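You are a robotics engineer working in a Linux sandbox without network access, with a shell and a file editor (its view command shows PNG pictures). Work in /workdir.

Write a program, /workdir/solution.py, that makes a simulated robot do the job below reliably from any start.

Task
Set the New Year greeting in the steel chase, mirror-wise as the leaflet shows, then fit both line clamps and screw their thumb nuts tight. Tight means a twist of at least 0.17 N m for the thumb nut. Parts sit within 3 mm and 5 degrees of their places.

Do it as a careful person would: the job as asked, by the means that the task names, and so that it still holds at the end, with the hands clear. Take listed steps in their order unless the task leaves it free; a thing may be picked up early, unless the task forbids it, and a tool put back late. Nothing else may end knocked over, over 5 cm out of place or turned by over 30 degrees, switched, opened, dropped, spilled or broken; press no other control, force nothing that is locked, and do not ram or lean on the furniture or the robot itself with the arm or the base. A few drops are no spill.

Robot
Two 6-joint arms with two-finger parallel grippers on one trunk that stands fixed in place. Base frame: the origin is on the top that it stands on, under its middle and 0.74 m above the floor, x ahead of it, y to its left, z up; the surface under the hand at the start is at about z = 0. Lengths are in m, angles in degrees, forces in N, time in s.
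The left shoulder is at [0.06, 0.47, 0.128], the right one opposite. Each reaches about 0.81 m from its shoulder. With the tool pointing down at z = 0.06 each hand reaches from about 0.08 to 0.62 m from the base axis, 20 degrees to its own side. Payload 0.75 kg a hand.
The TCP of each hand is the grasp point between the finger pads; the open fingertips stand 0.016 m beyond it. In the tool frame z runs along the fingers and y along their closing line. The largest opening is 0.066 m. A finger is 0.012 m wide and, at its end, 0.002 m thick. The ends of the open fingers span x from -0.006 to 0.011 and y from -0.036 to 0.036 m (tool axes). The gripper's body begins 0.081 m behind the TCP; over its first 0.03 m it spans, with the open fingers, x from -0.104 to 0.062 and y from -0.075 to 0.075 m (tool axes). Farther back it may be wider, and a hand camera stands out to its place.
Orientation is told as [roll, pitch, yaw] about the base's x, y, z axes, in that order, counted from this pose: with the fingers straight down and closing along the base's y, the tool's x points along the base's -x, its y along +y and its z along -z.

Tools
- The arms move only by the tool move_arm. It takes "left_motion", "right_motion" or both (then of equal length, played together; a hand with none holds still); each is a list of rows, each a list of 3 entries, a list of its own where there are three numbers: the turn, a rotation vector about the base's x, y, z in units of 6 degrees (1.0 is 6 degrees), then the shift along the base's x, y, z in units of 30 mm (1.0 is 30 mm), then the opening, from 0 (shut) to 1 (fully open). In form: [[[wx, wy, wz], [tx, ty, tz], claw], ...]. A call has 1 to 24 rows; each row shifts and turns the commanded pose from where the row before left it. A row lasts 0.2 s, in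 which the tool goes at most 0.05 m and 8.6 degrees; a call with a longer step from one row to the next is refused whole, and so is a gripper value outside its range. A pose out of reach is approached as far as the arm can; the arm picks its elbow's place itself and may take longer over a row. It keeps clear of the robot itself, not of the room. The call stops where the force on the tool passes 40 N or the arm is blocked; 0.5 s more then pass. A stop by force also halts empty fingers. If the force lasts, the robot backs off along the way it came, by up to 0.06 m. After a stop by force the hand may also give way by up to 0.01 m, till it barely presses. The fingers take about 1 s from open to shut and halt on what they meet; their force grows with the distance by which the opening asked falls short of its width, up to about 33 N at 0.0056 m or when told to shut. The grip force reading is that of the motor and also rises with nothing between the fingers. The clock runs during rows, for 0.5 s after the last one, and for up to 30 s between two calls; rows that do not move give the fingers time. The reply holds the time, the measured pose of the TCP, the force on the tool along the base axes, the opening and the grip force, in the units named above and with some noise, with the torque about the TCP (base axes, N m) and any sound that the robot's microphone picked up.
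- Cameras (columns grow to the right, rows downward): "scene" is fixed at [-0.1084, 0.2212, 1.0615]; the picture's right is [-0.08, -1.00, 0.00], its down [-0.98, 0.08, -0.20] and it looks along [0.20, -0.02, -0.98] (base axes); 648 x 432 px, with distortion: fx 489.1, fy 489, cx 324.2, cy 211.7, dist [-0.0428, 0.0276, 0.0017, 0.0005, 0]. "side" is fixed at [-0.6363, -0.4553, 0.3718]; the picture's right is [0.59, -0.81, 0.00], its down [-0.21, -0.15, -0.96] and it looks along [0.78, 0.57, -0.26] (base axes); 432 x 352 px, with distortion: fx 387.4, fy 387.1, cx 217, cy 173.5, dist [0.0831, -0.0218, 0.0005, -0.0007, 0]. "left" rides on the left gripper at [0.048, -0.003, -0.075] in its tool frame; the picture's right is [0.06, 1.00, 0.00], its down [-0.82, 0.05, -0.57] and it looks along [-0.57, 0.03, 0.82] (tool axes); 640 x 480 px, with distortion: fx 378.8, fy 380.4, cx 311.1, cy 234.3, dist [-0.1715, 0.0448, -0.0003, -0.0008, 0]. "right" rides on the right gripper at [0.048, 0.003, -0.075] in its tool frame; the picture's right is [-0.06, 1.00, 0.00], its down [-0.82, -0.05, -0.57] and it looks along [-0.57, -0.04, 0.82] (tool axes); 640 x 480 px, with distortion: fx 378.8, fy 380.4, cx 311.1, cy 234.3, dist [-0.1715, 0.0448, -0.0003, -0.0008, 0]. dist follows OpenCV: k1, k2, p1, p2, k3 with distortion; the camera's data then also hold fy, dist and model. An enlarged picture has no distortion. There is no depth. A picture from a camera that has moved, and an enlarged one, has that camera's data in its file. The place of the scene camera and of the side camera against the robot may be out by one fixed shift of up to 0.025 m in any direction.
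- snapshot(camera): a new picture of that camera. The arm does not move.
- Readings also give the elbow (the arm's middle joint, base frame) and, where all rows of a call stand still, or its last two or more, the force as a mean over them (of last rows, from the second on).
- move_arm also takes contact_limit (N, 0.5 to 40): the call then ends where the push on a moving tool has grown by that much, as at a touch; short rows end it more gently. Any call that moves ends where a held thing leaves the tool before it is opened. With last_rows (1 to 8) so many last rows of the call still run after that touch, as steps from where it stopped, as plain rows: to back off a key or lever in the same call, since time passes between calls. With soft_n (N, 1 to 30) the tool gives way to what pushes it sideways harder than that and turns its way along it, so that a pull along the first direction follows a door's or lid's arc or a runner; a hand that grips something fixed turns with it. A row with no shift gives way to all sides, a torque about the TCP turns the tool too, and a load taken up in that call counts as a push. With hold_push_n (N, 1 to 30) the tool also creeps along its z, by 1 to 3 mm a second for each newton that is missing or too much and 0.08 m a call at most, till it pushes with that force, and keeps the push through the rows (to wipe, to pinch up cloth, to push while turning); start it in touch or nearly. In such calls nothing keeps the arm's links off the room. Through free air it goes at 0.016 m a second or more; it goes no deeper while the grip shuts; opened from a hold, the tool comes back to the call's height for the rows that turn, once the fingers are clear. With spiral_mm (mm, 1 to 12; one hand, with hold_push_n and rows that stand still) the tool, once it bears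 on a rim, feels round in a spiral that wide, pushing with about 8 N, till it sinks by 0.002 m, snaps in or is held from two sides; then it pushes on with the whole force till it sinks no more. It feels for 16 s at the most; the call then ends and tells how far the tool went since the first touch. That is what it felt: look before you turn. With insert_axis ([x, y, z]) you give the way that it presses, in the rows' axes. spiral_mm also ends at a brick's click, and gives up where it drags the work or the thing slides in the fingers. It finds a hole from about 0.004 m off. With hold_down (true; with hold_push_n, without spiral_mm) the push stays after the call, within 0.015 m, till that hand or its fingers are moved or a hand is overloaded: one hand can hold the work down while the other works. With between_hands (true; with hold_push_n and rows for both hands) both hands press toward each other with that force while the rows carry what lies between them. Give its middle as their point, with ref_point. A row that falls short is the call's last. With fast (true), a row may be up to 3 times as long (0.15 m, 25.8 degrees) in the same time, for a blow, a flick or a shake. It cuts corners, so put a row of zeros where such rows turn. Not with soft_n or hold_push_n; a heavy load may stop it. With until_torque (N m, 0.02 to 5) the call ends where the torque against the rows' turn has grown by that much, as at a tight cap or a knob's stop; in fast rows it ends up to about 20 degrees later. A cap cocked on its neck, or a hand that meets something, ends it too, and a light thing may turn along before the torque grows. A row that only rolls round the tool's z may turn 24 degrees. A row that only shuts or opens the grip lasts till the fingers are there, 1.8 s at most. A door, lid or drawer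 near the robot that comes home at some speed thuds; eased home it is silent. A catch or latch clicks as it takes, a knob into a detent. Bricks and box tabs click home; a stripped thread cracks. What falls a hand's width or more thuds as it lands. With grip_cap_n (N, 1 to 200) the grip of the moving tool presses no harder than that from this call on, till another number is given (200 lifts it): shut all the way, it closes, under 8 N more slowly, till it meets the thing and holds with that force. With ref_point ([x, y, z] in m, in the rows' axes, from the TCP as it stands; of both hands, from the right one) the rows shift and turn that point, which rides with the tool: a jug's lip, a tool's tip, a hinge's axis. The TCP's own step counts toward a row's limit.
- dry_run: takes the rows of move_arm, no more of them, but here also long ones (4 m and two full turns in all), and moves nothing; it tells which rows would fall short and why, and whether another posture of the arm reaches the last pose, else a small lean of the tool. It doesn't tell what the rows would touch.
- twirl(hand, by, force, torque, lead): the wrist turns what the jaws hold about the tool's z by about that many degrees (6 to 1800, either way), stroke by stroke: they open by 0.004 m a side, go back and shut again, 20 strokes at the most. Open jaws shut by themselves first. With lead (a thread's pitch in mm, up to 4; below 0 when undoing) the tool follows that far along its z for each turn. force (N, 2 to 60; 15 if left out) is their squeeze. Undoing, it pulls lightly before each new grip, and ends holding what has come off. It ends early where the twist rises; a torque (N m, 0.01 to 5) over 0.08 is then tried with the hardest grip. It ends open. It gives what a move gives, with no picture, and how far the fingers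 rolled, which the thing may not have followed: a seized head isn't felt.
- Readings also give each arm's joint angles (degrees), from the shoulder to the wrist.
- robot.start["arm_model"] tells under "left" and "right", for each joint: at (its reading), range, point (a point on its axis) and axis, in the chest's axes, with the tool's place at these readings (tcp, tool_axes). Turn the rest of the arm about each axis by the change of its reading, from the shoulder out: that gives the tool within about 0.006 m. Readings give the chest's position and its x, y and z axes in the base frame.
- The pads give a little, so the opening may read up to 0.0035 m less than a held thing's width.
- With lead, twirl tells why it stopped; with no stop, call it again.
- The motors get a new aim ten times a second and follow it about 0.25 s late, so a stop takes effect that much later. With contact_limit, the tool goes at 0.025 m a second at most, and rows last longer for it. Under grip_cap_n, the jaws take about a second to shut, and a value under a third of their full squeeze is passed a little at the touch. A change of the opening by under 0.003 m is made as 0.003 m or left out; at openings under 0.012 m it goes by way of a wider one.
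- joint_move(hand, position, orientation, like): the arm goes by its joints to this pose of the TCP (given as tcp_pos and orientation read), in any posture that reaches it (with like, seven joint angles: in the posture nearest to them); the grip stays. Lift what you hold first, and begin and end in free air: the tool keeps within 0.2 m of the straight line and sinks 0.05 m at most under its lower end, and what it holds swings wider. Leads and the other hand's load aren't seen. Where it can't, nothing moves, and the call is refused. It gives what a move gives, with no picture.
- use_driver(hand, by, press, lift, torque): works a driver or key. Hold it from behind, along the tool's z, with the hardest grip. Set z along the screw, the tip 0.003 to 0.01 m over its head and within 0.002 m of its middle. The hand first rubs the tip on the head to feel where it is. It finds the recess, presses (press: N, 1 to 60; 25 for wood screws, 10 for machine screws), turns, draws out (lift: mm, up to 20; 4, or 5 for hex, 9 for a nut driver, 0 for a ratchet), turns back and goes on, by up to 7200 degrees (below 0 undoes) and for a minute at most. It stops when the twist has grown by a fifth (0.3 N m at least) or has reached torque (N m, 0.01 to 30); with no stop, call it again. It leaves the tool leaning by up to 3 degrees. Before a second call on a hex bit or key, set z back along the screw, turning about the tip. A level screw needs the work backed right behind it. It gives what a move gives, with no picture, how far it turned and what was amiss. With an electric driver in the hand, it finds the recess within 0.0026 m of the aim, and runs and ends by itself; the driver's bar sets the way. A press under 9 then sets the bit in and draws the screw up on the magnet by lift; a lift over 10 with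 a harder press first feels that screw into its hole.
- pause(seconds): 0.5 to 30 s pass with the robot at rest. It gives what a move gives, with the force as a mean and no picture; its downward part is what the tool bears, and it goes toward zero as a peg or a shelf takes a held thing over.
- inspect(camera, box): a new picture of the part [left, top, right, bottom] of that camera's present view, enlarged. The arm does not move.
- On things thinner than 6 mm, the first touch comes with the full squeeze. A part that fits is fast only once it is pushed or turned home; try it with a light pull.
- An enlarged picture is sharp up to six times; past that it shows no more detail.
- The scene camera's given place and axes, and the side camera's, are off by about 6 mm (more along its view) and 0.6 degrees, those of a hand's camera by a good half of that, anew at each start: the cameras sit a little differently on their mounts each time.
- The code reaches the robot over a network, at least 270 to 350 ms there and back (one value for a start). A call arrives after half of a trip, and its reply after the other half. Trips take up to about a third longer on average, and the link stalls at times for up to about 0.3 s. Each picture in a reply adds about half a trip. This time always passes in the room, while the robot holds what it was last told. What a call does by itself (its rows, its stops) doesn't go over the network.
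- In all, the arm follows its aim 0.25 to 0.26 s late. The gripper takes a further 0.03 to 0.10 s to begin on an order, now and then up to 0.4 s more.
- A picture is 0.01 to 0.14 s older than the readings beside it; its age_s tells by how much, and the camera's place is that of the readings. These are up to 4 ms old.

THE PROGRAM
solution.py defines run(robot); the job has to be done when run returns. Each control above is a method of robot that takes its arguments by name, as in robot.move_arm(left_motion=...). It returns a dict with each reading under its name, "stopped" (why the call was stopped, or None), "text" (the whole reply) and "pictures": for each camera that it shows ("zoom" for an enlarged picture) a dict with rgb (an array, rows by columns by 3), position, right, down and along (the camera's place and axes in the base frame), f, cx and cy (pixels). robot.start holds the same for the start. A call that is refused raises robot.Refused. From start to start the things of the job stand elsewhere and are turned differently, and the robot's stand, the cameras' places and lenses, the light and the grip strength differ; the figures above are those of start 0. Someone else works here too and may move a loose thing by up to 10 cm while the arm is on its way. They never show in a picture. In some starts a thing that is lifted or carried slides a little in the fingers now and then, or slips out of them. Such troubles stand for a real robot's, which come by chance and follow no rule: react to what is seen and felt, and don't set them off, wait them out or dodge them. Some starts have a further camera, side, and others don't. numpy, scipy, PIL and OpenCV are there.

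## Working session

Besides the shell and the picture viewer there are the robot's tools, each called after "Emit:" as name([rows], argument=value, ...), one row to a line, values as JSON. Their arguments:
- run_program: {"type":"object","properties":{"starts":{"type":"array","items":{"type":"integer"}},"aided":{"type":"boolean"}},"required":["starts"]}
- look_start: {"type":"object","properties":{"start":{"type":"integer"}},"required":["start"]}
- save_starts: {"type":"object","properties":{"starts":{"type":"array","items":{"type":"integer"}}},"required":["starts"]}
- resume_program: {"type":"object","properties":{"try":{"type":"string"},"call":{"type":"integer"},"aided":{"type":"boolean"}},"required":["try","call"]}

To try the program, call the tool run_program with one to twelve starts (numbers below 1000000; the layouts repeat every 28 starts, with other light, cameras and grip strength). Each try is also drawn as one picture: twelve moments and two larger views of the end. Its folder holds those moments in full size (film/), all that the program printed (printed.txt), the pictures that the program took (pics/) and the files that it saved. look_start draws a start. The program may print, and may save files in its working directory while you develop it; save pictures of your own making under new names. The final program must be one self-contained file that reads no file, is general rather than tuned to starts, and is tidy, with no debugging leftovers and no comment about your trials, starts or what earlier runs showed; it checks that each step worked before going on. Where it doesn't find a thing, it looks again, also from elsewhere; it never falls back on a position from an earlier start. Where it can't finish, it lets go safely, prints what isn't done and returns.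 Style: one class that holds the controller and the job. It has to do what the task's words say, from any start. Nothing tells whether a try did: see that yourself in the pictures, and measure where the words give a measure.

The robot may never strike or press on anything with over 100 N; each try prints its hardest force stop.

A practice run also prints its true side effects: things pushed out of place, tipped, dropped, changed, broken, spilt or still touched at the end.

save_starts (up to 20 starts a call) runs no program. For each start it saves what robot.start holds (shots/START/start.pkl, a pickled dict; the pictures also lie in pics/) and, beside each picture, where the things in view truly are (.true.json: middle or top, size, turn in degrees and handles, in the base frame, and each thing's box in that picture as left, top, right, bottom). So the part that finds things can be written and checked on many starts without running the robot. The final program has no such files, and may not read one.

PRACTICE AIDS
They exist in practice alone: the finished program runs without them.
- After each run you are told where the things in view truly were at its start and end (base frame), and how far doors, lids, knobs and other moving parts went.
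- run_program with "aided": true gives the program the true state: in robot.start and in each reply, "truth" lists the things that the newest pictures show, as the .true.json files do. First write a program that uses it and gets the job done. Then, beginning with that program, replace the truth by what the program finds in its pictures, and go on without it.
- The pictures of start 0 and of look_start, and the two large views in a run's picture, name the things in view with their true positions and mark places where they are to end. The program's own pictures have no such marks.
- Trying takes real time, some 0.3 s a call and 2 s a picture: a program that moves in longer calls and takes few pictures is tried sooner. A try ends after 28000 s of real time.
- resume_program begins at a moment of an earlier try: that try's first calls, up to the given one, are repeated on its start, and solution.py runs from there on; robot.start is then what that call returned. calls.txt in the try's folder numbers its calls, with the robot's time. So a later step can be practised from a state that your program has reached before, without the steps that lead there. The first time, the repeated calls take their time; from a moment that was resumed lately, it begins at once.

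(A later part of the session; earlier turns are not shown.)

```bash
cd /workdir; sed -n 268,446p src/c_job.py
```

```text
                self.lose(option.thing)
                self.rescue(step.kind, self.where(option.thing)[:3, 3], lying=True)
                raise self.Setback("the space lay on its side")
            step.thing = option.thing
            return option.arm
        places = self.free_places((chase @ step.place)[:3, 3])[:2]
        option = self.best(self.transfer(grip, place @ turn("z", bearing(chase[:3, 0])))
                           for grip in self.grips(step, things, (0, 90, 180, 270)) for place in places)
        if option:
            self.carry(option)
        raise self.Setback(f"no grip takes the {step.kind} straight to its place")

    def confirm(self, arm, thing):
        """Make sure from close by that a thing is what and where it is thought to be."""
        picture, before = self.look(arm), self.where(thing)
        finds = self.spot(picture, before[:3, 3], 16)
        alike = [find for find in finds if find.kind == thing.kind]
        if alike:
            self.adopt(min(alike, key=lambda find: distances(find.pose[:3, 3], before[:2, 3])), thing)
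        if not (self.track(picture, thing) if alike else not finds and self.track(picture, thing, 3, least=.85)):
            self.lose(thing)
            self.take_stock(picture, before[:3, 3], 110)
            raise self.Setback(f"the {thing.kind} is not where it was")
        if np.linalg.norm(difference(self.where(thing), before) / spread(15, 15)) > 1:
            raise self.Setback(f"the {thing.kind} has been moved")

    def arrive(self, arm, goal, slack):
        """Bring the open hand down to within `slack` of `goal`, going up again if it lands on something."""
        for _ in range(4):
            self.descend(arm, goal, [0])
            error = (invert(goal) @ self.tool(arm))[:3, 3]
            if (np.abs(error) < slack).all():
                return
            if error[2] < -3.5:
                self.move(arm, shift(z=8 - error[2]) @ goal)
        raise self.Setback("the fingers do not get into place")

    def pick(self, arm, thing, grasp):
        arm.claw = self.span(thing, grasp) + 11
        self.travel(arm, self.where(thing) @ grasp)
        self.descend(arm, self.where(thing) @ grasp, [30])
        if thing.kind == "lump":
            self.descend(arm, self.where(thing) @ grasp, [22])
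            self.fumbled = (self.where(thing) @ grasp)[:3, 1]
            self.arrive(arm, self.where(thing) @ grasp, (2.5, 2.5, 2 if thing.settled else 9))
        else:
            self.confirm(arm, thing)
            self.descend(arm, self.where(thing) @ grasp, [GRIP_DEPTHS[thing.kind] + 5])
            thing.misses += 1
            if not self.track(self.look(arm), thing):
                raise self.Setback(f"the {thing.kind} has been moved")
            self.arrive(arm, self.where(thing) @ grasp, (2, 2.5, 2 if thing.kind in GLYPHS else 1.3))
            self.track(self.look(arm), thing)
        self.grip(arm, 0)
        if arm.opening < 6 or abs(arm.opening - self.span(thing, grasp)) > (12 if thing.kind == "lump" else 3):
            raise self.Setback(f"the fingers did not take the {thing.kind} squarely")
        thing.misses, thing.origin, self.fumbled = 0, self.where(thing), np.zeros(3)
        if thing.on_felt:
            self.vacated.append(thing.origin[:3, 3])
        # The pads centre the piece between them and square it up.
        pose = invert(grasp)
        pose[:3, 3] = (invert(self.tool(arm)) @ thing.origin)[:3, 3] * (1, 0, 1) + pose[:3, 3] * (0, 1, 0)
        self.restart(thing, pose, spread((1, .3, .8), (.6, 1.5, .5)), arm)

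    def release(self, arm, pose, carrier=None):
        """Let go of what the hand holds, which then rests at `pose`."""
        thing = self.held(arm)
        thing.on_felt = abs(pose[2, 3] - FELT) < 1 and not carrier and thing.kind != "lump"
        self.restart(thing, pose, spread((1.5, .7, .4), (.5, .5, 1)), carrier)
        self.grip(arm, arm.opening + 12)

    def set_down(self, arm, pose):
        goal = pose @ invert(self.held(arm).pose.value)
        self.travel(arm, goal)
        self.descend(arm, goal, [25, 8])
        self.move(arm, shift(z=-1) @ goal, pace=3)
        self.release(arm, pose)
        self.rise(arm)

    def put_back(self, arm):
        """Stand what the hand holds on the emptied place nearest to where it came from."""
        origin, grasp = self.held(arm).origin, invert(self.held(arm).pose.value)
        places = [place @ turn("z", bearing(origin[:3, 0])) for place in self.free_places(origin[:3, 3])]
        self.set_down(arm, next((place for place in places if self.reaches(arm, place @ grasp)), origin))

    def carry(self, option):
        self.pick(option.arm, option.thing, option.grasp)
        self.set_down(option.arm, option.target)

    # ------------------------------------------------------------------ pieces that have fallen

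    def size_up(self, kind, place, lying):
        """Look straight down on a stray piece, which shows its outline however it lies; gives it as a lump."""
        plumb = shift(19, 0, 65) @ hand_pose(0, -20, (0, 0, 0))
        for _ in range(3):
            picture = self.best_view((shift(*place[:2]) @ turn("z", side) @ plumb, 0) for side in range(0, 360, 30))
            if not picture:
                return None
            strays = ([] if lying else self.take_stock(picture, place, 30)) + self.patches(picture, kind, place, 50)
            if not strays:
                return None
            stray = min(strays[::-1], key=lambda stray: distances(stray.pose[:3, 3], place[:2]) // 10)
            place, before = stray.pose[:3, 3], place
            if distances(place, before[:2]) < 9:
                break
        pose = shift(*place[:2]) @ turn("z", bearing(stray.pose[:3, 0]))
        floor = max(self.surfaces(picture, self.unhidden(picture), shift(z=8) @ pose, (*stray.sides, 14)))
        lump = self.new_thing("lump", shift(z=floor) @ pose, spread(2, 3), (*stray.sides, 18.0))
        lump.piece, lump.settled = kind, False
        lump.picture = Record(**{**vars(picture), "place": self.camera(picture)})
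        return lump

    def lump_grips(self, lump, side, heading, tilt):
        """Take a lump low down, where the picture shows clear ground for the fingers."""
        low = 2.5 if self.where(lump)[2, 3] > FELT + 1 else 4.0
        grasp = turn("z", side) @ shift(z=low + 5 * np.sin(abs(tilt) * DEGREE)) @ hand_pose(heading, tilt)
        goal, half, picture = self.where(lump) @ grasp, self.span(lump, grasp) / 2, lump.picture
        tips = [[(x, way * (half + y), TIP[2] - 5) for x in range(-3, 12, 2) for y in (4, 6, 8, 10)] for way in (-1, 1)]
        ground = sample(picture.image, project(picture, apply(invert(picture.place) @ goal, tips))) + 12
        cost = (min(np.log(ground).std(1).max() * 12, 3) + 3 * self.crowding(lump, grasp, self.where(lump))
                + 3 * abs(self.fumbled @ goal[:3, 1]))
        return [Record(arm=arm, thing=lump, grasp=grasp, cost=cost) for arm in self.arms if half < 27]

    def removals(self, lump):
        """Ways to take a lump to an emptied place, lying across the arm's reach so that it is easy to turn."""
        places = self.free_places(self.where(lump)[:3, 3])
        askew = bearing(self.in_chase(lump)[0])
        for side, tilt in product((0, 90, 180, 270, askew + 90, askew - 90), (0, 15, -15, 30, -30)):
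            for grip, place in product(self.lump_grips(lump, side, 0, tilt), places):
                across = bearing(place[:3, 3] - grip.arm.shoulder) + 90 * (lump.piece not in ("clamp", "nut"))
                cost = abs(tilt) / 10 + self.span(lump, grip.grasp) / 20
                cost += 2 * lump.settled * (distances(place[:3, 3], self.where(lump)[:2, 3]) < 20)
                for target in (place @ turn("z", across + swing) for swing in (0, 180)):
                    yield self.transfer(grip, target, cost + 3 * self.crowding(lump, grip.grasp, target))

    def pattern(self, lump, side):
        """How patterned one side of a type is that lies in a tray; only its face is not plain."""
        pose = self.where(lump) @ turn("z", side)
        picture = self.best_view((pose @ turn("z", 180 + swing) @ shift(-back, 0, 65) @ DOWN, abs(swing) / 20 + cost)
                                 for swing in (0, 25, -25) for back, cost in ((70, 0), (35, 1)))
        if not picture:
            return .07
        length, width = np.roll(lump.size[:2], side // 90)
        end = [[(length / 2, y * width, z) for y in np.linspace(-.3, .3, 15)] for z in range(3, 12)]
        colours = sample(picture.image, project(picture, apply(invert(self.camera(picture)) @ pose, end)))
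        return np.log(colours.sum(2) + 36).std(1).mean()

    def tops(self, lump):
        """The sides of a lump that may come up, as angles from its length."""
        if lump.piece not in GLYPHS:
            return (0, 180) if lump.piece == "space" else (90, 270)
        patterns = {}
        for side in (0, 180, 90, 270) if lump.size[0] < lump.size[1] + 3 else (0, 180):
            if max(patterns.values(), default=0) < .15:
                patterns[side] = self.pattern(lump, side)
        return [side for side, pattern in patterns.items() if pattern > max(patterns.values()) - .03]

    def turnings(self, lump):
        """Ways to tip a lump over its lower edge, with the hand leaning one way first and then the other."""
        for side in self.tops(lump):
            edge = shift(np.roll(lump.size[:2], side // 90)[0] / 2) @ turn("z", -side)
            for heading, tilt, by in ((0, -35, 79), (0, -30, 72), (180, 43, 79), (180, 40, 72)):
                for grip, swing in product(self.lump_grips(lump, side, heading, tilt), range(0, 360, 30)):
                    target = self.where(lump) @ turn("z", swing) @ shift(7) @ turn("y", -by) @ edge
                    yield self.transfer(grip, target, (79 - by) / 4 + 3 * self.crowding(lump, grip.grasp, target))

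    def rescue(self, kind, place, lying=False):
        """Take a stray piece to an emptied place in a tray, and turn it there until it stands upright."""
        for moves in range(8):
            lump = self.size_up(kind, place, lying)
            if not lump:
                return
            step, lump.settled = self.pending()[0], moves > 0
            if kind == step.kind == "nut" and distances(self.in_chase(lump)[:3, 3], step.place[:2, 3]) < 4:
                self.forget(lump)
                step.thing = self.new_thing(kind, step.place, spread(1, 1))
                self.restart(step.thing, shift(z=-1.5) @ step.place, spread((.3, .3, 3), (1, 1, .1)), self.chase)
                raise self.Setback("the nut is on its stud already")
            turning = lump.settled and self.best(self.turnings(lump))
```

```bash
cd /workdir; sed -n 1,330p src/b_core.py
```

```text
class Typesetter:
    """The controller and the job."""

    class Setback(Exception):
        """A step did not work out; it may be tried again after a new look."""

    class Blocked(Setback):
        """The robot's own body or a joint's end kept the arm from its way."""

    def __init__(self, robot):
        self.robot = robot
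        self.shapes = {kind: shape_of(kind) for kind in SIZES}
        self.covariance = np.zeros((0, 0))
        self.unknowns = []
        self.things = []
        self.chase = self.new_thing("chase", np.eye(4), spread(1, 1))
        self.steps = job_steps()
        self.setbacks = 0
        self.felt = np.zeros(len(TABLE), bool)
        self.area = np.zeros((0, 2))
        self.vacated, self.last_seen = [], []
        self.fumbled = np.zeros(3)
        self.arms = [self.new_arm("left", 1), self.new_arm("right", -1)]
        self.take_readings(robot.start)
        for arm in self.arms:
            arm.aim = arm.goal = arm.reading
            arm.mount = invert(arm.reading) @ self.as_picture(robot.start["pictures"][arm.name]).place

    # ------------------------------------------------------------------ estimation

    def unknown(self, value, sigma):
        """Add six numbers to the filter: joint offsets, or the error of a pose."""
        count = len(self.covariance)
        self.covariance = block_diag(self.covariance, np.diag(sigma ** 2))
        self.unknowns.append(Record(value=value, rows=slice(count, count + 6)))
        return self.unknowns[-1]

    def fade(self, unknown, keep, sigma):
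        """Keep that share of what is known about an unknown and let the rest lapse to `sigma`."""
        self.covariance[unknown.rows] *= keep
        self.covariance[:, unknown.rows] *= keep
        self.covariance[unknown.rows, unknown.rows] += (1 - keep ** 2) * np.diag(sigma ** 2)

    def loosen(self, thing, sigma):
        """Allow for a thing's having shifted by about `sigma`."""
        self.covariance[thing.pose.rows, thing.pose.rows] += np.diag(sigma ** 2)

    def restart(self, thing, pose, sigma, carrier=None):
        """A thing is now at `pose`: in the base frame, or in that of the arm or the chase that carries it."""
        thing.pose.value, thing.carrier = pose, carrier
        self.fade(thing.pose, 0, sigma)

    def new_thing(self, kind, pose, sigma, size=None):
        thing = Record(kind=kind, size=np.array(size or SIZES[kind]), pose=self.unknown(pose, sigma), carrier=None,
                       origin=pose, misses=0, merit=1.0, on_felt=False)
        self.things.append(thing)
        return thing

    def new_arm(self, name, side):
        model = self.robot.start["arm_model"][name]
        chest = np.array(self.robot.start["chest position"])
        axes = np.array(model["axis"])[JOINTS]
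        points = (np.array(model["point"])[JOINTS] + chest) * 1000
        along, right = np.array([-.574, .0345 * side, .818]), np.array([.06 * side, .9982, 0])
        seat = frame([right, np.cross(along, right), along], (48, -2.4 * side, -75))
        return Record(name=name, side=side, shoulder=points[1], points=points,
                      axes=axes / np.linalg.norm(axes, axis=1, keepdims=True),
                      zero=np.radians(model["at"])[JOINTS],
                      home=frame(model["tool_axes"], (np.array(model["tcp"]) + chest) * 1000),
                      offsets=self.unknown(np.zeros(6), np.radians([.9, .5, .5, 2.5, 2.0, 2.5])),
                      seat=self.unknown(seat, spread(4, .25)),
                      play=self.unknown(np.eye(4), spread(.5, .15)),
                      reading=None, lag=np.zeros(6), claw=FULL_OPENING, parked=False, calibrated=False)

    @staticmethod
    def kinematics(arm, joints):
        """The tool's pose, and the twist of each joint in the base frame."""
        pose, twists = np.eye(4), []
        for axis, point, angle in zip(arm.axes, arm.points, joints - arm.zero):
            direction = pose[:3, :3] @ axis
            twists.append(np.r_[np.cross(apply(pose, point), direction), direction])
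            pose = pose @ shift(*point) @ step_pose(np.r_[0, 0, 0, axis * angle]) @ shift(*-point)
        return pose @ arm.home, np.array(twists).T

    def joints_for(self, arm, pose):
        azimuth = bearing(pose[:3, 3] - arm.shoulder)
        roll = wrap(bearing(-pose[:3, 0]) - azimuth)
        joints = np.radians([-arm.side * azimuth, 20, 90, 0, 70, arm.side * roll])
        scale = spread(1, 1 / DEGREE * WRIST)
        for _ in range(12):
            reached, twists = self.kinematics(arm, joints)
            slope = scale[:, None] * (adjoint(shift(*-reached[:3, 3])) @ twists)
            error = scale * difference(pose, reached)
            joints = joints + np.clip(np.linalg.solve(slope.T @ slope + 200 * np.eye(6), slope.T @ error), -.4, .4)
            if np.abs(error).max() < .5:
                break
        return joints

    def bend(self, arm, joints, by):
        """What turning the joints a little farther does to the tool's pose."""
        return self.kinematics(arm, joints + by)[0] @ invert(self.kinematics(arm, joints)[0])

    def tool(self, arm):
        """Where the tool truly is, as far as is known."""
        return self.bend(arm, arm.joints, arm.offsets.value) @ arm.reading @ arm.play.value

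    def where(self, thing):
        if thing.carrier is None:
            return thing.pose.value
        return (self.where(self.chase) if thing.carrier is self.chase else self.tool(thing.carrier)) @ thing.pose.value

    def top(self, thing):
        return self.where(thing)[2, 3] + thing.size[2]

    def held(self, arm):
        return next((thing for thing in self.things if thing.carrier is arm), None)

    def pieces(self):
        return [thing for thing in self.things if thing is not self.chase]

    def loose(self):
        return [thing for thing in self.pieces() if thing.carrier is None]

    def pending(self):
        return [step for step in self.steps if not step.done]

    def in_chase(self, thing):
        return invert(self.where(self.chase)) @ self.where(thing)

    def over_chase(self, point):
        return (np.abs(apply(invert(self.where(self.chase)), (*point[:2], 0))[:2]) < self.chase.size[:2] / 2).all()

    def take_readings(self, reply):
        for arm in self.arms:
            reading = shift(*np.array(reply[arm.name + "_tcp_pos"]) * 1000)
            reading[:3, :3] = Rotation.from_euler("xyz", reply[arm.name + "_orientation"], True).as_matrix()
            reading = reading @ DOWN
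            if arm.reading is not None:
                moved = np.linalg.norm(difference(reading, arm.reading) * spread(1, 100 / DEGREE))
                keep = np.exp(-moved / 150)
                arm.play.value = step_pose(keep * pose_step(arm.play.value))
                self.fade(arm.play, keep, spread(.5, .15))
            arm.reading = reading
            arm.joints = np.radians(reply[arm.name + "_joint angles"])[JOINTS]
            arm.opening = reply[arm.name + "_opening"] * 1000

    def expect(self, arm, thing):
        """A thing's pose before the hand's camera, and its slope by the unknowns. None is the tool."""
        slope = np.zeros((6, len(self.covariance)))
        in_tool = np.eye(4)
        if thing:
            slope[:, thing.pose.rows] = np.eye(6)
            in_tool = thing.pose.value
        if thing and thing.carrier is self.chase:
            slope[:, self.chase.pose.rows] = adjoint(invert(thing.pose.value))
        if thing and thing.carrier is not arm:
            in_tool = invert(self.tool(arm)) @ self.where(thing)
            slope[:, arm.play.rows] = -adjoint(invert(in_tool))
            twists = self.kinematics(arm, arm.joints + arm.offsets.value)[1]
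            slope[:, arm.offsets.rows] = -adjoint(invert(self.where(thing))) @ twists
        seen = invert(arm.seat.value) @ in_tool
        slope[:, arm.seat.rows] = -adjoint(invert(seen))
        return seen, slope

    def learn(self, slope, prior, fit):
        """Take in a fit that moved an expected pose, which was uncertain by `prior`."""
        gain = self.covariance @ slope.T @ np.linalg.inv(prior)
        self.covariance -= gain @ (prior - fit.covariance) @ gain.T
        self.covariance = (self.covariance + self.covariance.T) / 2
        change = gain @ fit.step
        for unknown in self.unknowns:
            part = change[unknown.rows]
            unknown.value = unknown.value + part if unknown.value.ndim == 1 else unknown.value @ step_pose(part)

    # ------------------------------------------------------------------ seeing

    @staticmethod
    def as_picture(data, arm=None):
        image = cv2.GaussianBlur(data["rgb"].astype(np.float32), (0, 0), .7)
        return Record(image=image, clear=np.ones(image.shape[:2], np.float32), arm=arm,
                      focal=np.array([data["f"], data.get("fy", data["f"])]),
                      centre=np.array([data["cx"], data["cy"]]), dist=data.get("dist", (0,) * 5),
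                      place=frame([data["right"], data["down"], data["along"]], np.array(data["position"]) * 1000))

    def look(self, arm):
        picture = self.as_picture(self.robot.snapshot(camera=arm.name)["pictures"][arm.name], arm)
        arm.reading = picture.place @ invert(arm.mount)
        return picture

    def camera(self, picture):
        return self.tool(picture.arm) @ picture.arm.seat.value if picture.arm else picture.place

    def unhidden(self, picture, level=np.inf):
        """The part of a picture that neither the fingers nor pieces that stand out above `level` cover."""
        mask, arm = picture.clear.copy(), picture.arm
        if arm:
            for side in (-1, 1):
                finger = (np.array(FINGER_COVER) + (0, arm.opening / 2, 0)) * (1, side, 1)
                cover(mask, project(picture, apply(invert(arm.seat.value), finger)))
        for thing in self.pieces():
            if self.top(thing) > level + 2.5:
                self.blank(picture, mask, self.where(thing), thing.size, level)
        return cv2.erode(mask, np.ones((3, 3)))

    def blank(self, picture, mask, pose, size, level=0.0):
        """Take out of a mask what a box covers with its part above `level`."""
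        corners = apply(pose, box_corners(np.add(size, (1.5, 1.5, .5))))
        corners[:, 2] = np.maximum(corners[:, 2], level)
        corners = apply(invert(self.camera(picture)), corners)
        if corners[:, 2].min() > 20:
            cover(mask, cv2.convexHull(project(picture, corners).astype(np.float32))[:, 0])

    @staticmethod
    def overhead(picture, mask, plane, half, cell):
        """A plane (given before the camera) as seen from straight above, and where it is seen."""
        steps = np.arange(-half, half + 1) * cell
        points = apply(plane, np.dstack([*np.meshgrid(steps, steps), np.zeros((len(steps),) * 2)]))
        pixels = project(picture, points)
        blur = .4 * cell * picture.focal[0] / np.linalg.norm(plane[:3, 3])
        image = cv2.GaussianBlur(picture.image, (0, 0), max(blur, .3))
        return sample(image, pixels), sample(mask, pixels, 0) * (points[..., 2] > 20)

    def search(self, picture, mask, seen, kind, reach, angles, cell):
        """Score a kind of thing at all shifts up to `reach` from `seen`; gives best scores and angles."""
        shape = self.shapes[kind]
        core = int(np.hypot(*shape.size[:2]) / 2 / cell) + 2
        image, clear = self.overhead(picture, mask, seen @ shift(z=shape.size[2]), int(reach / cell) + core, cell)
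        image = cv2.GaussianBlur(image, (0, 0), .7)
        slopes = (np.gradient(image, axis=1) + 1j * np.gradient(image, axis=0)) * clear[..., None]
        floor = 1.5 + .03 * image.mean(2)
        fields = []
        for colour in np.unique(shape.colours, axis=0):
            if colour.any():
                field = slopes @ colour / np.hypot(np.abs(slopes @ colour), floor)
            else:
                field = (slopes ** 2).sum(2) / ((np.abs(slopes) ** 2).sum(2) + floor ** 2)
            fields.append((np.dstack([field.real, field.imag]).astype(np.float32),
                           (shape.colours == colour).all(1), 1 if colour.any() else 2))
        scores = []
        for angle in angles:
            twist = np.exp(1j * angle * DEGREE)
            spots = (shape.points @ (1, 1j, 0)) * twist / cell + core * (1 + 1j)
            normals = (shape.tangents @ (1, 1j, 0)) * twist * 1j
            score = 0
            for field, chosen, power in fields:
                kernel = np.zeros((2 * core + 1,) * 2, complex)
                cells = np.round(spots.imag[chosen]).astype(int), np.round(spots.real[chosen]).astype(int)
                np.add.at(kernel, cells, normals[chosen] ** power * shape.weights[chosen])
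                score = score + cv2.matchTemplate(field, np.dstack([kernel.real, kernel.imag]).astype(np.float32),
                                                  cv2.TM_CCORR)
            scores.append(score / shape.weights.sum())
        return np.max(scores, 0), np.asarray(angles)[np.argmax(scores, 0)]

    @staticmethod
    def peaks(scores, angles, cell, count, apart=8.0):
        """The best places of a search, each as its score and its pose from where the search began."""
        scores, found = scores.copy(), []
        for _ in range(count):
            row, column = np.unravel_index(scores.argmax(), scores.shape)
            x, y = (np.array([column, row]) - len(scores) // 2) * cell
            found.append((scores[row, column], shift(x, y) @ turn("z", angles[row, column])))
            cv2.circle(scores, (int(column), int(row)), int(apart / cell), -1, -1)
        return found

    @staticmethod
    def edges(picture, mask, shape, seen, span):
        """For each sample of an outline, the nearest edge in the picture that has the right colours."""
        points = apply(seen, shape.points)
        pixels = project(picture, points)
        tangents = project(picture, apply(seen, shape.points + .1 * shape.tangents)) - pixels
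        tangents /= np.linalg.norm(tangents, axis=1, keepdims=True) + 1e-12
        normals = tangents[:, ::-1] * (1, -1)
        across, along = np.arange(-span - 1.5, span + 1.6, .5), np.linspace(-2.4, 2.4, 5)
        profiles = sample(picture.image, pixels[:, None, None] + across[:, None, None] * normals[:, None, None]
                          + along[:, None] * tangents[:, None, None]).mean(2)
        steps, across = profiles[:, 4:] - profiles[:, :-4], across[3:-3]
        rises = np.where(shape.colours.any(1)[:, None], np.einsum("nsc,nc->ns", steps, shape.colours),
                         np.linalg.norm(steps, axis=2))
        before, rise, after = rises[:, :-2], rises[:, 1:-1], rises[:, 2:]
        merit = np.where((rise >= before) & (rise >= after), rise * np.exp(-.5 * (across / span) ** 2), 0)
        best = np.arange(len(points)), merit.argmax(1)
        offsets = across[best[1]] + .25 * (before - after)[best] / np.minimum((before - 2 * rise + after)[best], -1e-6)
        eye = invert(seen)[:3, 3] - shape.points
        facing = np.cross(shape.tangents, eye)[:, 2] / np.linalg.norm(eye, axis=1)
        shown = (sample(mask, pixels[None], 0)[0] > .99) & (points[:, 2] > 20)
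        return Record(normals=normals, pixels=pixels + offsets[:, None] * normals, shown=shown,
                      weights=np.where(facing < -.08, shape.near, shape.weights) * shown,
                      found=np.clip(merit[best] / 8 - .4, 0, 1), contrast=np.tanh(steps[:, 1:-1][best].mean(1) / 40))

    def fit(self, picture, mask, shape, seen, expected, covariance, spans):
        """Draw an outline onto the picture's edges, starting at `seen` and held by what is expected.

        Glare makes bright things look larger, by `bloom` pixels all round; that is fitted too.
        """
        stiffness, bloom = block_diag(np.linalg.inv(covariance), 1 / .3 ** 2), 0.0
        for span in spans:
            edges = self.edges(picture, mask, shape, seen, span)
            for _ in range(3):
                errors, *nudged = [((project(picture, apply(seen, shape.points + nudge)) - edges.pixels)
                                    * edges.normals).sum(1) for nudge in np.r_[np.zeros((1, 3)), .01 * np.eye(3)]]
                slope = (np.array(nudged) - errors).T / .01
                slope = np.c_[slope, np.cross(shape.points, slope), -edges.contrast]
                errors -= bloom * edges.contrast
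                trust = edges.weights * edges.found / (1 + (errors / max(.25 * span, .5)) ** 2) ** 1.5 / .7 ** 2
                curvature = slope.T @ (slope * trust[:, None]) + stiffness
                pull = slope.T @ (trust * errors) + stiffness @ np.r_[pose_step(invert(expected) @ seen), bloom]
                change = -np.linalg.solve(curvature, pull)
                seen, bloom = seen @ step_pose(change[:6]), bloom + change[6]
        step = pose_step(invert(expected) @ seen)
        return Record(seen=seen, step=step, covariance=np.linalg.inv(curvature)[:6, :6], bloom=bloom,
                      surprise=np.sqrt(step @ stiffness[:6, :6] @ step),
                      share=edges.weights @ (edges.found * (np.abs(errors) < 1.2)) / max(edges.weights.sum(), 1e-6),
                      shown=np.average(edges.shown, weights=shape.weights))

    def likeness(self, picture, mask, kind, seen):
        """How much the top inside a fitted outline looks like that kind of piece, up to 1."""
        width, depth, top = SIZES[kind]
        image, clear = self.overhead(picture, mask, seen @ shift(z=top), 24, .5)
        grid = np.dstack(np.meshgrid(*[np.arange(-24, 25) * .5] * 2))
        if kind in GLYPHS:
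            # The face is bright and the shoulder below it dark; the walls between them are left out.
            eye = invert(seen)[:3, 3] - (0, 0, top - RELIEF)
            drop = RELIEF * eye[:2] / eye[2]
            face, *walls = [glyph_picture(kind, part * drop, 24, .5) for part in (0, .5, 1)]
            shoulder = (np.abs(grid - drop) < (width / 2 - .9, depth / 2 - .9)).all(2)
            inside = (face > .7) | shoulder & (np.max(walls, 0) < face + .2)
        elif kind == "nut":
            inside = np.abs(np.linalg.norm(grid, axis=2) - 7.5) < 3
        else:
            inside = (np.abs(grid) < (width / 2 - 1, depth / 2 - 1)).all(2)
```

```bash
cd /workdir; sed -n 331,620p src/b_core.py
```

```text
        inside &= clear > .99
        if inside.sum() < 80:
            return 0.0
        colours = image[inside] + 12
        if kind in GLYPHS:
            return np.nan_to_num(np.corrcoef(np.log(colours[:, :2].sum(1)), face[inside])[0, 1])
        red, green, blue = colours.T
        if kind == "clamp":
            return np.mean((blue > 1.12 * red) & (blue > .98 * green))
        return np.mean(~is_felt(colours) & (blue < 1.65 * red) & (blue > .7 * np.maximum(red, green)))

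    def seek(self, picture, thing, reach, angles):
        """The pose before the camera at which a thing shows best, within reach of where it is expected."""
        expected, mask = self.expect(picture.arm, thing)[0], self.unhidden(picture, self.top(thing))
        if thing is self.chase:
            return expected @ self.peaks(*self.search(picture, mask, expected, "chase", reach, angles, 2), 2, 1)[0][1]
        peaks = self.peaks(*self.search(picture, mask, expected, thing.kind, reach, angles, .7), .7, 4, 1.5)
        prior, rated = np.diag(spread((1, .3, 1), (.6, 1.5, .5)) ** 2), []
        for place in [np.eye(4)] + [place for _, place in peaks]:
            fit = self.fit(picture, mask, self.shapes[thing.kind], *[expected @ place] * 2, prior, (4, 3, 2, 2))
            likeness = max(self.likeness(picture, mask, thing.kind, fit.seen), 0)
            rated.append((fit.share * likeness ** 2 - np.linalg.norm(place[:3, 3]) / 100, fit.seen))
        return max(rated, key=lambda pair: pair[0])[1]

    def track(self, picture, thing, reach=0.0, angles=(0,), least=.6):
        """Measure a thing, if need be after a search round where it is expected; tells if it is there."""
        expected, slope = self.expect(picture.arm, thing)
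        mask, large = self.unhidden(picture, self.top(thing)), thing is self.chase
        seen = self.seek(picture, thing, reach, angles) if reach else expected
        # An outline that is a little too large or small passes for a nearer or farther thing.
        ray = np.r_[invert(expected)[:3, 3] - (0, 0, thing.size[2]), 0, 0, 0] * .3 / thing.size[:2].min()
        prior = slope @ self.covariance @ slope.T + np.outer(ray, ray) + np.diag(spread(.1, .05) ** 2)
        fit = self.fit(picture, mask, self.shapes[thing.kind], seen, expected, prior, (12, 8) * large + (5, 3, 2, 2))
        good = (fit.share >= least and fit.shown > (.04 if large and reach < 10 else .15) and fit.surprise < 8
                and (large or self.likeness(picture, mask, thing.kind, fit.seen) > .6))
        if good:
            self.learn(slope, prior, fit)
        return good

    def track_fingers(self, picture):
        """Measure how the camera sits on its hand by the fingertips in its picture."""
        expected, slope = self.expect(picture.arm, None)
        prior, shape = slope @ self.covariance @ slope.T, finger_shape(picture.arm.opening)
        fits = [self.fit(picture, picture.clear, shape, shift(x, y) @ expected, expected, prior,
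                         (18, 12, 8, 5, 3, 2)) for x in (-2, 2) for y in (-4, 0, 4)]
        fit = max(fits, key=lambda fit: fit.share)
        if fit.share > .8:
            self.learn(slope, prior, fit)
        return fit.share > .8

    def surfaces(self, picture, mask, pose, size):
        """The heights of what a box at about this pose may rest on: the felt, the chase or the table."""
        body = picture.clear.copy()
        self.blank(picture, body, pose, size)
        ring = (cv2.erode(body, np.ones((3, 3))) > cv2.erode(body, np.ones((19, 19)))) & (mask > 0)
        if is_felt(picture.image[ring]).sum() > .3 * ring.sum():
            return [FELT]
        return [SLOT_FLOOR, CHASE_TOP] if self.over_chase(pose[:2, 3]) else [0.0]

    def standing(self, picture, mask, kind, seen):
        """The upright pose of a fitted piece on what it stands on."""
        camera, top = self.camera(picture), SIZES[kind][2]
        pose = camera @ seen
        level = min(self.surfaces(picture, mask, pose, SIZES[kind]), key=lambda level: abs(level - pose[2, 3]))
        ray = apply(pose, (0, 0, top)) - camera[:3, 3]
        foot = camera[:3, 3] + ray * (level + top - camera[2, 3]) / ray[2] - (0, 0, top)
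        return shift(*foot) @ turn("z", bearing(pose[:3, 0]))

    def spot(self, picture, centre, reach, kinds=PIECES):
        """The pieces that a picture shows within reach of a point of the table."""
        level = (SLOT_FLOOR + CHASE_TOP) / 2 if self.over_chase(centre) else FELT
        mask, origin = self.unhidden(picture), invert(self.camera(picture)) @ shift(*centre[:2], level)
        prior, finds = np.diag(spread((2, 2, 3), (1, 1, 6)) ** 2), []
        for kind in kinds:
            scores = self.search(picture, mask, origin, kind, reach, range(0, REPEATS.get(kind, 360), 10), 1.0)
            for score, place in self.peaks(*scores, 1.0, 8):
                if score < .5:
                    break
                fit = self.fit(picture, mask, self.shapes[kind], origin @ place, origin @ place, prior, (4, 3, 2, 2))
                likeness = self.likeness(picture, mask, kind, fit.seen)
                if fit.shown > .85 and fit.share > (.85 if kind in ("space", "slab") else .7) and likeness > .75:
                    pose = self.standing(picture, mask, kind, fit.seen)
                    finds.append(Record(kind=kind, merit=score * likeness ** 2 - .3 * (kind == "space"),
                                        pose=pose, on_felt=np.isclose(pose[2, 3], FELT)))
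        kept = []
        for find in sorted(finds, key=lambda find: -find.merit):
            if (distances(find.pose[:3, 3], [other.pose[:2, 3] for other in kept]) > 10
                    and find.merit > (.75 if find.kind == "nut" else .2)):
                kept.append(find)
        return kept

    def cross_edges(self, picture, plane, half, cell):
        """Where something lies on the chase: it breaks the pattern, which is the same all along."""
        chase, beside = self.where(self.chase), picture.clear.copy()
        self.blank(picture, beside, chase @ shift(z=CHASE_TOP), (200, 87, 0))
        mask = self.unhidden(picture, 0) * (1 - beside)
        for line in LINES:
            for x, y, size in ((SLOT_END, line.y, (3, 21, 8)), (-SLOT_BACK, line.y, (3, 21, 8)),
                               (-STUD_X, line.y, (9, 9, 23)), (90, -39.5, (3, 8, 8))):
                self.blank(picture, mask, chase @ shift(line.way * x, y, SLOT_FLOOR), size)
        image, clear = self.overhead(picture, mask, plane, half, cell)
        slopes = np.gradient(cv2.GaussianBlur(np.log(image + 12).mean(2), (0, 0), .5, sigmaY=1.5), axis=1)
        marks = np.uint8(np.abs(slopes) > .04) & cv2.erode(np.uint8(clear > .99), np.ones((3, 5)))
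        return cv2.morphologyEx(marks, cv2.MORPH_CLOSE, np.ones((3, int(22 / cell) | 1)), borderValue=0)

    def patches(self, picture, kind, centre, reach):
        """Sharp patches in the colour of a kind of piece that no known thing accounts for, as rectangles."""
        mask, chase, cell, grey = self.unhidden(picture, 0), self.where(self.chase), .5, kind in ("space", "nut")
        plane = shift(*centre[:2], 22) @ turn("z", bearing(chase[:3, 0]))
        view = invert(self.camera(picture)) @ plane, int(reach / cell), cell
        if grey:
            self.blank(picture, mask, chase, self.chase.size)
        image, clear = self.overhead(picture, mask, *view)
        marks = self.cross_edges(picture, *view) if grey else 0
        disc = cv2.getStructuringElement(cv2.MORPH_ELLIPSE, (13, 13))
        coloured = cv2.morphologyEx(np.uint8(has_colour(kind, image) & (clear > .99)) | marks, cv2.MORPH_OPEN, disc)
        contrast, found = cv2.morphologyEx(image, cv2.MORPH_GRADIENT, np.ones((5, 5))).max(2) + 15.0 * marks, []
        for contour in cv2.findContours(coloured, cv2.RETR_EXTERNAL, cv2.CHAIN_APPROX_NONE)[0]:
            middle, sides, angle = cv2.minAreaRect(contour)
            sides, area = (np.array(sides) + 1) * cell, cv2.contourArea(contour) * cell ** 2
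            fitting = area > max(100, .6 * sides.prod()) and sides.max() < 1.4 * np.linalg.norm(SIZES[kind])
            if fitting and np.median(contrast[contour[:, 0, 1], contour[:, 0, 0]]) > 14:
                pose = plane @ shift(*(np.array(middle) * cell - reach)) @ turn("z", angle + 90 * sides.argmax())
                found.append(Record(kind=kind, pose=pose, sides=np.sort(sides)[::-1]))
        for slab in self.spot(picture, centre, reach, ["slab"] * (kind == "space")):
            if distances(slab.pose[:3, 3], [self.where(thing)[:2, 3] for thing in self.pieces()]) > 14:
                found.append(Record(kind=kind, pose=slab.pose, sides=SIZES["slab"][:2]))
        return found

    # ------------------------------------------------------------------ moving

    def command_for(self, arm, goal, ways=np.zeros(6)):
        """What has to be commanded for the tool to come to `goal`, with each joint turning its way, 1 or -1."""
        reach = (distances(apply(goal, (0, 0, -WRIST)), arm.shoulder[:2]) - 400) / 150
        lead = arm.lag + (SAG + ways[:, None] * FRICTION) @ (1, reach) * DEGREE
        return self.bend(arm, self.joints_for(arm, goal), lead - arm.offsets.value) @ goal @ invert(arm.play.value)

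    def joint_steps(self, arm, start, end):
        return self.joints_for(arm, end) - self.joints_for(arm, start)

    @staticmethod
    def path(arm, start, end, pace):
        """Poses on the straight way from `start` to `end`, clear of the shoulder and within the wrist's range."""
        ends = np.array([start[:3, 3], end[:3, 3]]) - arm.shoulder
        azimuths, headings = bearing(ends.T), [bearing(-pose[:3, 0]) for pose in (start, end)]
        swing = np.diff(azimuths + wrap(headings - azimuths))[0]
        first, last = turn("z", -headings[0]) @ start, turn("z", -headings[1]) @ end
        lean, least = difference(last, first)[3:], np.hypot(*ends.T[:2]).min()
        count = max(np.linalg.norm(ends[1] - ends[0]) / pace, (abs(swing) + np.linalg.norm(lean) / DEGREE) / 8.3)
        poses = []
        for part in np.linspace(0, 1, int(count) + 2):
            out = ends[0] + part * (ends[1] - ends[0])
            out[:2] *= max(least / np.hypot(*out[:2]), 1)
            poses.append(turn("z", headings[0] + part * swing) @ step_pose(np.r_[0, 0, 0, part * lean]) @ first)
            poses[-1][:3, 3] = arm.shoulder + out
        return poses

    @staticmethod
    def row(arm, step):
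        return [(step[3:] / DEGREE / 6).tolist(), (step[:3] / 30).tolist(), arm.claw / FULL_OPENING]

    def play(self, arm, poses, **options):
        """Command poses, one a row; tells by the reply whether the stop that `options` ask for came."""
        rows = [self.row(arm, difference(after, before)) for before, after in zip([arm.aim] + poses, poses)]
        arm.aim, arm.parked = poses[-1], False
        for first in range(0, len(rows), 24):
            reply = self.robot.move_arm(**{arm.name + "_motion": rows[first:first + 24]}, **options)
            self.take_readings(reply)
            if reply["stopped"] or "out of reach" in reply["text"]:
                arm.aim, arm.goal = self.command_for(arm, self.tool(arm)), self.tool(arm)
                if not reply["stopped"]:
                    raise self.Blocked(f"the {arm.name} arm does not get there")
                break
        if self.held(arm) and arm.opening < 6:
            raise self.Setback(f"the {self.held(arm).kind} slipped out")
        if reply["stopped"] and not (options and re.search("torque|sank", reply["stopped"])):
            raise self.Setback(reply["stopped"])
        return reply

    def move(self, arm, *goals, pace=15.0, rest=0):
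        """Go through true tool poses, `pace` millimetres a row, and stand still for `rest` rows."""
        poses, start = [arm.aim], self.tool(arm)
        for goal in goals:
            ways = np.clip(self.joint_steps(arm, start, goal) / (.15 * DEGREE), -1, 1)
            leg = self.path(arm, self.command_for(arm, arm.goal, ways), self.command_for(arm, goal, ways), pace)
            poses += self.path(arm, poses[-1], leg[1], 45)[1:] + leg[2:]
            arm.goal = start = goal
        return self.play(arm, poses[1:] + poses[-1:] * rest)

    def descend(self, arm, goal, heights):
        """Come down to `goal` through free air in stages, learning at each how far the joints still lag."""
        for height in heights:
            self.move(arm, shift(z=height) @ goal, pace=10)
            if np.linalg.norm((arm.goal - self.tool(arm))[:3, 3]) > 20:
                self.start_afresh(arm)
                raise self.Setback(f"the {arm.name} arm fell short")
            arm.lag = np.clip(arm.lag + .6 * self.joint_steps(arm, self.tool(arm), arm.goal), -.03, .03)

    def jump(self, arm, goal):
        """Go by the joints, which also tells for certain what the arm's command is."""
        aim = self.command_for(arm, goal)
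        angles = Rotation.from_matrix((aim @ DOWN)[:3, :3]).as_euler("xyz", True)
        like = np.insert(np.degrees(self.joints_for(arm, aim)), 2, 0)
        self.take_readings(self.robot.joint_move(hand=arm.name, position=(aim[:3, 3] / 1000).tolist(),
                                                 orientation=angles.tolist(), like=like.tolist()))
        arm.aim, arm.goal = aim, goal

    def grip(self, arm, opening):
        arm.claw = opening
        self.play(arm, [arm.aim])

    def rise(self, arm, height=CARRY):
        if arm.goal[2, 3] < height - 1:
            with suppress(self.Blocked):
                self.move(arm, shift(z=height - arm.goal[2, 3]) @ arm.goal)

    def cross(self, arm, goal):
        """Go straight to a pose in free air; where the robot itself is in the way, higher up and by the joints."""
        try:
            self.move(arm, goal, pace=28 if self.held(arm) else 36)
        except self.Blocked:
            self.rise(arm, HIGH)
            self.jump(arm, shift(z=max(HIGH - goal[2, 3], 0)) @ goal)
            self.move(arm, goal)

    def start_afresh(self, arm):
        """Go up into free air and there set the command, which has become uncertain."""
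        self.rise(arm)
        self.jump(arm, arm.goal)

    def park(self, arm):
        if not arm.parked:
            self.rise(arm, HIGH)
            self.cross(arm, shift(270, 440 * arm.side, 200) @ DOWN)
            self.jump(arm, arm.goal)
            arm.parked = True

    def make_room(self, arm):
        self.park(self.arms[arm is self.arms[0]])

    def travel(self, arm, goal):
        """Go to `goal`, or above it, at a height that clears everything on the table."""
        self.make_room(arm)
        self.rise(arm)
        self.cross(arm, shift(z=max(CARRY - goal[2, 3], 0)) @ goal)

    def strain(self, arm, goal):
        """How awkward it is for an arm to come down to a pose; infinite beyond the joints' ranges."""
        wrist = apply(goal, (0, 0, -WRIST)) + (0, 0, max(CARRY - goal[2, 3], 0)) - arm.shoulder
        roll, pitch = abs(wrap(bearing(-goal[:3, 0]) - bearing(goal[:3, 3] - arm.shoulder))), 70
        if np.linalg.norm(wrist) > 592:
            return np.inf
        if goal[2, 2] > -.95:
            pitch, roll = np.abs(np.degrees(self.joints_for(arm, goal)[4:]))
        if roll > 166:
            return np.inf
        overhang = max(self.outside(corner) for corner in apply(goal, BODY[[0, 15, 16, 31]]))
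        return (max(np.linalg.norm(wrist) - 530, 0) / 20 + max(210 - np.hypot(*wrist[:2]), 0) / 40
                + max(roll - 90, 0) / 60 + max(35 - pitch, 0) / 6 + max(overhang - 125, 0) / 15)

    def reaches(self, arm, *goals):
        """Ask the robot whether the arm gets down to these poses without meeting itself."""
        if max(self.strain(arm, goal) for goal in goals) == np.inf:
            return False
        self.make_room(arm)
        rows, start = [], arm.aim
        for goal in goals:
            for end in (self.command_for(arm, shift(z=height) @ goal) for height in (30, -4)):
                poses = self.path(arm, start, end, 1000)
                rows.append(self.row(arm, sum(map(difference, poses[1:], poses))))
                start = end
        short = re.search(r"short: row ([\d, ]+)", self.robot.dry_run(**{arm.name + "_motion": rows})["text"])
        return not short or all(int(row) % 2 for row in re.findall(r"\d+", short[1]))

    def best(self, options):
        """The cheapest of some options whose arm can take up all of its poses, or None."""
        options = list(options)
        for option in options:
            option.cost += sum(self.strain(option.arm, pose) for pose in option.poses) + .2 * option.arm.parked
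        for option in sorted(options, key=lambda option: option.cost)[:24]:
            if option.cost < 14 and self.reaches(option.arm, *option.poses):
                return option
        return None
```

```bash
cd /workdir; cat dev/n.sh; dev/n.sh 034_start1006 490 620 170 | cut -c1-190 | head -90
```

```text
#!/bin/bash
# n.sh RUN from to [width]
awk -F'[][ ]' -v a=$2 -v b=$3 '$2>=a && $2<=b' /workdir/runs/$1/notes.txt | cut -c1-${4:-170}
[490 672s]    track nut  OK sh 0.92 vis 1.00 like 1.00 surp 0.9 [ 0.   0.2 -0.1 -0.   0.  -0.1]
[491 674s]   picked [0.2 0.  0. ] op 23.8 N 21.6
[495 680s]    track nut held OK sh 1.00 vis 0.87 like 1.00 surp 0.3 [-0.  -0.1  0.2  0.  -0.1 -0. ]
[495 680s]    track chase  OK sh 1.00 vis 0.21 like 1.00 surp 0.8 [ 0.5  0.5 -0.3  0.  -0.1  0.1]
[497 682s]    track nut held OK sh 1.00 vis 0.87 like 1.00 surp 0.1 [-0.  -0.   0.  -0.   0.1 -0. ]
[497 682s]    track chase  OK sh 0.94 vis 0.21 like 1.00 surp 0.6 [ 0.  -0.4 -0.1  0.  -0.1  0. ]
[498 683s]   above [-86.6  21.   34.2  -0.    0.1 -38.4] err [-0.5 -0.   1.2] F [ 6.  -5.7  2.2] op 23.5
[499 685s]   sunk/1 [-85.2  21.   25.   -0.   -0.3 -38.3] err [0.7 0.1 1.5] F [ 8.8 -6.3 12.5] op 23.5
[500 685s]    track nut held OK sh 1.00 vis 0.85 like 1.00 surp 2.7 [-0.  -0.   1.3  0.   0.1 -0. ]
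[500 685s]    track chase  FAIL sh 0.57 vis 0.14 like 1.00 surp 0.4 [ 0.1  0.2  0.1 -0.  -0.   0. ]
[500 685s]    track chase  FAIL sh 0.32 vis 0.15 like 1.00 surp 0.3 [-4.3  0.3  0.1 -0.   0.   0.2]
[501 688s] STOP stopped in row 3 (right hand): the held thing left the tool; the commanded pose is now the
[501 688s] SETBACK the nut slipped out
[502 689s] STEP 15 nut
[506 692s]    spot [ 383.8 -118.6] 90 6:0.78@441,-132,7/114
[510 698s]    spot [ 414.7 -191.3] 90 6:0.75@440,-132,7/114
[514 704s]    spot [ 443.6 -269.3] 90 
[518 711s]    spot [ 460.  -313.3] 90 
[522 719s]    spot [ 360. -260.] 90 
[526 725s]    spot [322.5 -72.5] 90 space:0.23@404,-42,0/95
[533 738s]    spot [312.3   0. ] 90 0:0.86@384,73,8/93 P:0.86@343,63,8/95 2:0.81@383,87,8/95 A:0.80@342,79,8/95 7:0.40@341,35,8/-145 space:0.38@347,19,8/95
[540 753s]    spot [300.   -6.7] 90 P:0.85@343,64,8/94 0:0.84@384,74,8/94 P:0.82@344,49,8/94 7:0.79@387,47,8/95 Y:0.78@346,34,8/95 2:0.75@386,60,8/96 A:0.73@341,80,8/96 s
[544 759s]    spot [406.7 -11.7] 90 nut:0.91@350,-17,16/-0 7:0.79@386,47,8/95 2:0.77@385,60,8/95 star:0.72@386,22,16/95
[551 773s]    spot [400.    6.7] 90 P:0.87@344,48,8/95 P:0.87@342,63,8/95 0:0.87@383,73,8/96 Y:0.85@345,33,8/95 7:0.85@386,46,8/94 2:0.83@385,59,8/96 2:0.83@382,87,8/95 s
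[555 779s]    spot [344.6  96.9] 90 P:0.85@342,62,8/94 H:0.85@339,95,8/95 P:0.82@344,48,8/94 0:0.82@378,78,16/98 A:0.79@341,78,8/95 7:0.74@386,45,8/95 2:0.73@385,59,8/94 
[559 786s]    spot [390. 110.] 90 0:0.87@383,73,8/92 2:0.80@382,86,8/95 clamp:0.79@377,140,8/96 2:0.79@385,59,8/95 7:0.78@386,45,8/96 star:0.74@377,109,16/95 star:0.69@38
[563 794s]    spot [273.3  66.7] 90 H:0.85@339,95,8/95 A:0.82@341,78,8/96 H:0.61@204,150,0/90 space:0.57@338,109,8/95
[570 809s]    spot [240. -48.] 90 7:0.36@198,17,0/29
[574 820s]    spot [233.9  17.7] 30 
[574 820s]  LUMP nut [233.9  17.7] none true Y [349.  33.  20.] tilt 0
[579 829s]    spot [ 290. -160.] 90 7:0.35@202,-95,0/134
[583 838s]    spot [202.1 -77.8] 30 
[583 838s]  LUMP nut [202.1 -77.8] none true clamp [353.  -9.  14.] tilt 0
[588 846s]    spot [ 355. -330.] 90 
[592 852s]    spot [ 415. -355.] 90 
[596 860s]    spot [ 538.2 -261.8] 90 
[600 866s]    spot [ 525.3 -173.3] 90 6:0.83@440,-132,7/113
[604 872s]    spot [ 492.3 -100. ] 90 6:0.83@440,-132,7/112
[608 878s]    spot [470. -50.] 90 6:0.84@440,-132,7/113
[612 885s]    spot [ 540. -320.] 90 
[619 897s]    spot [398.3 277.4] 90 
```

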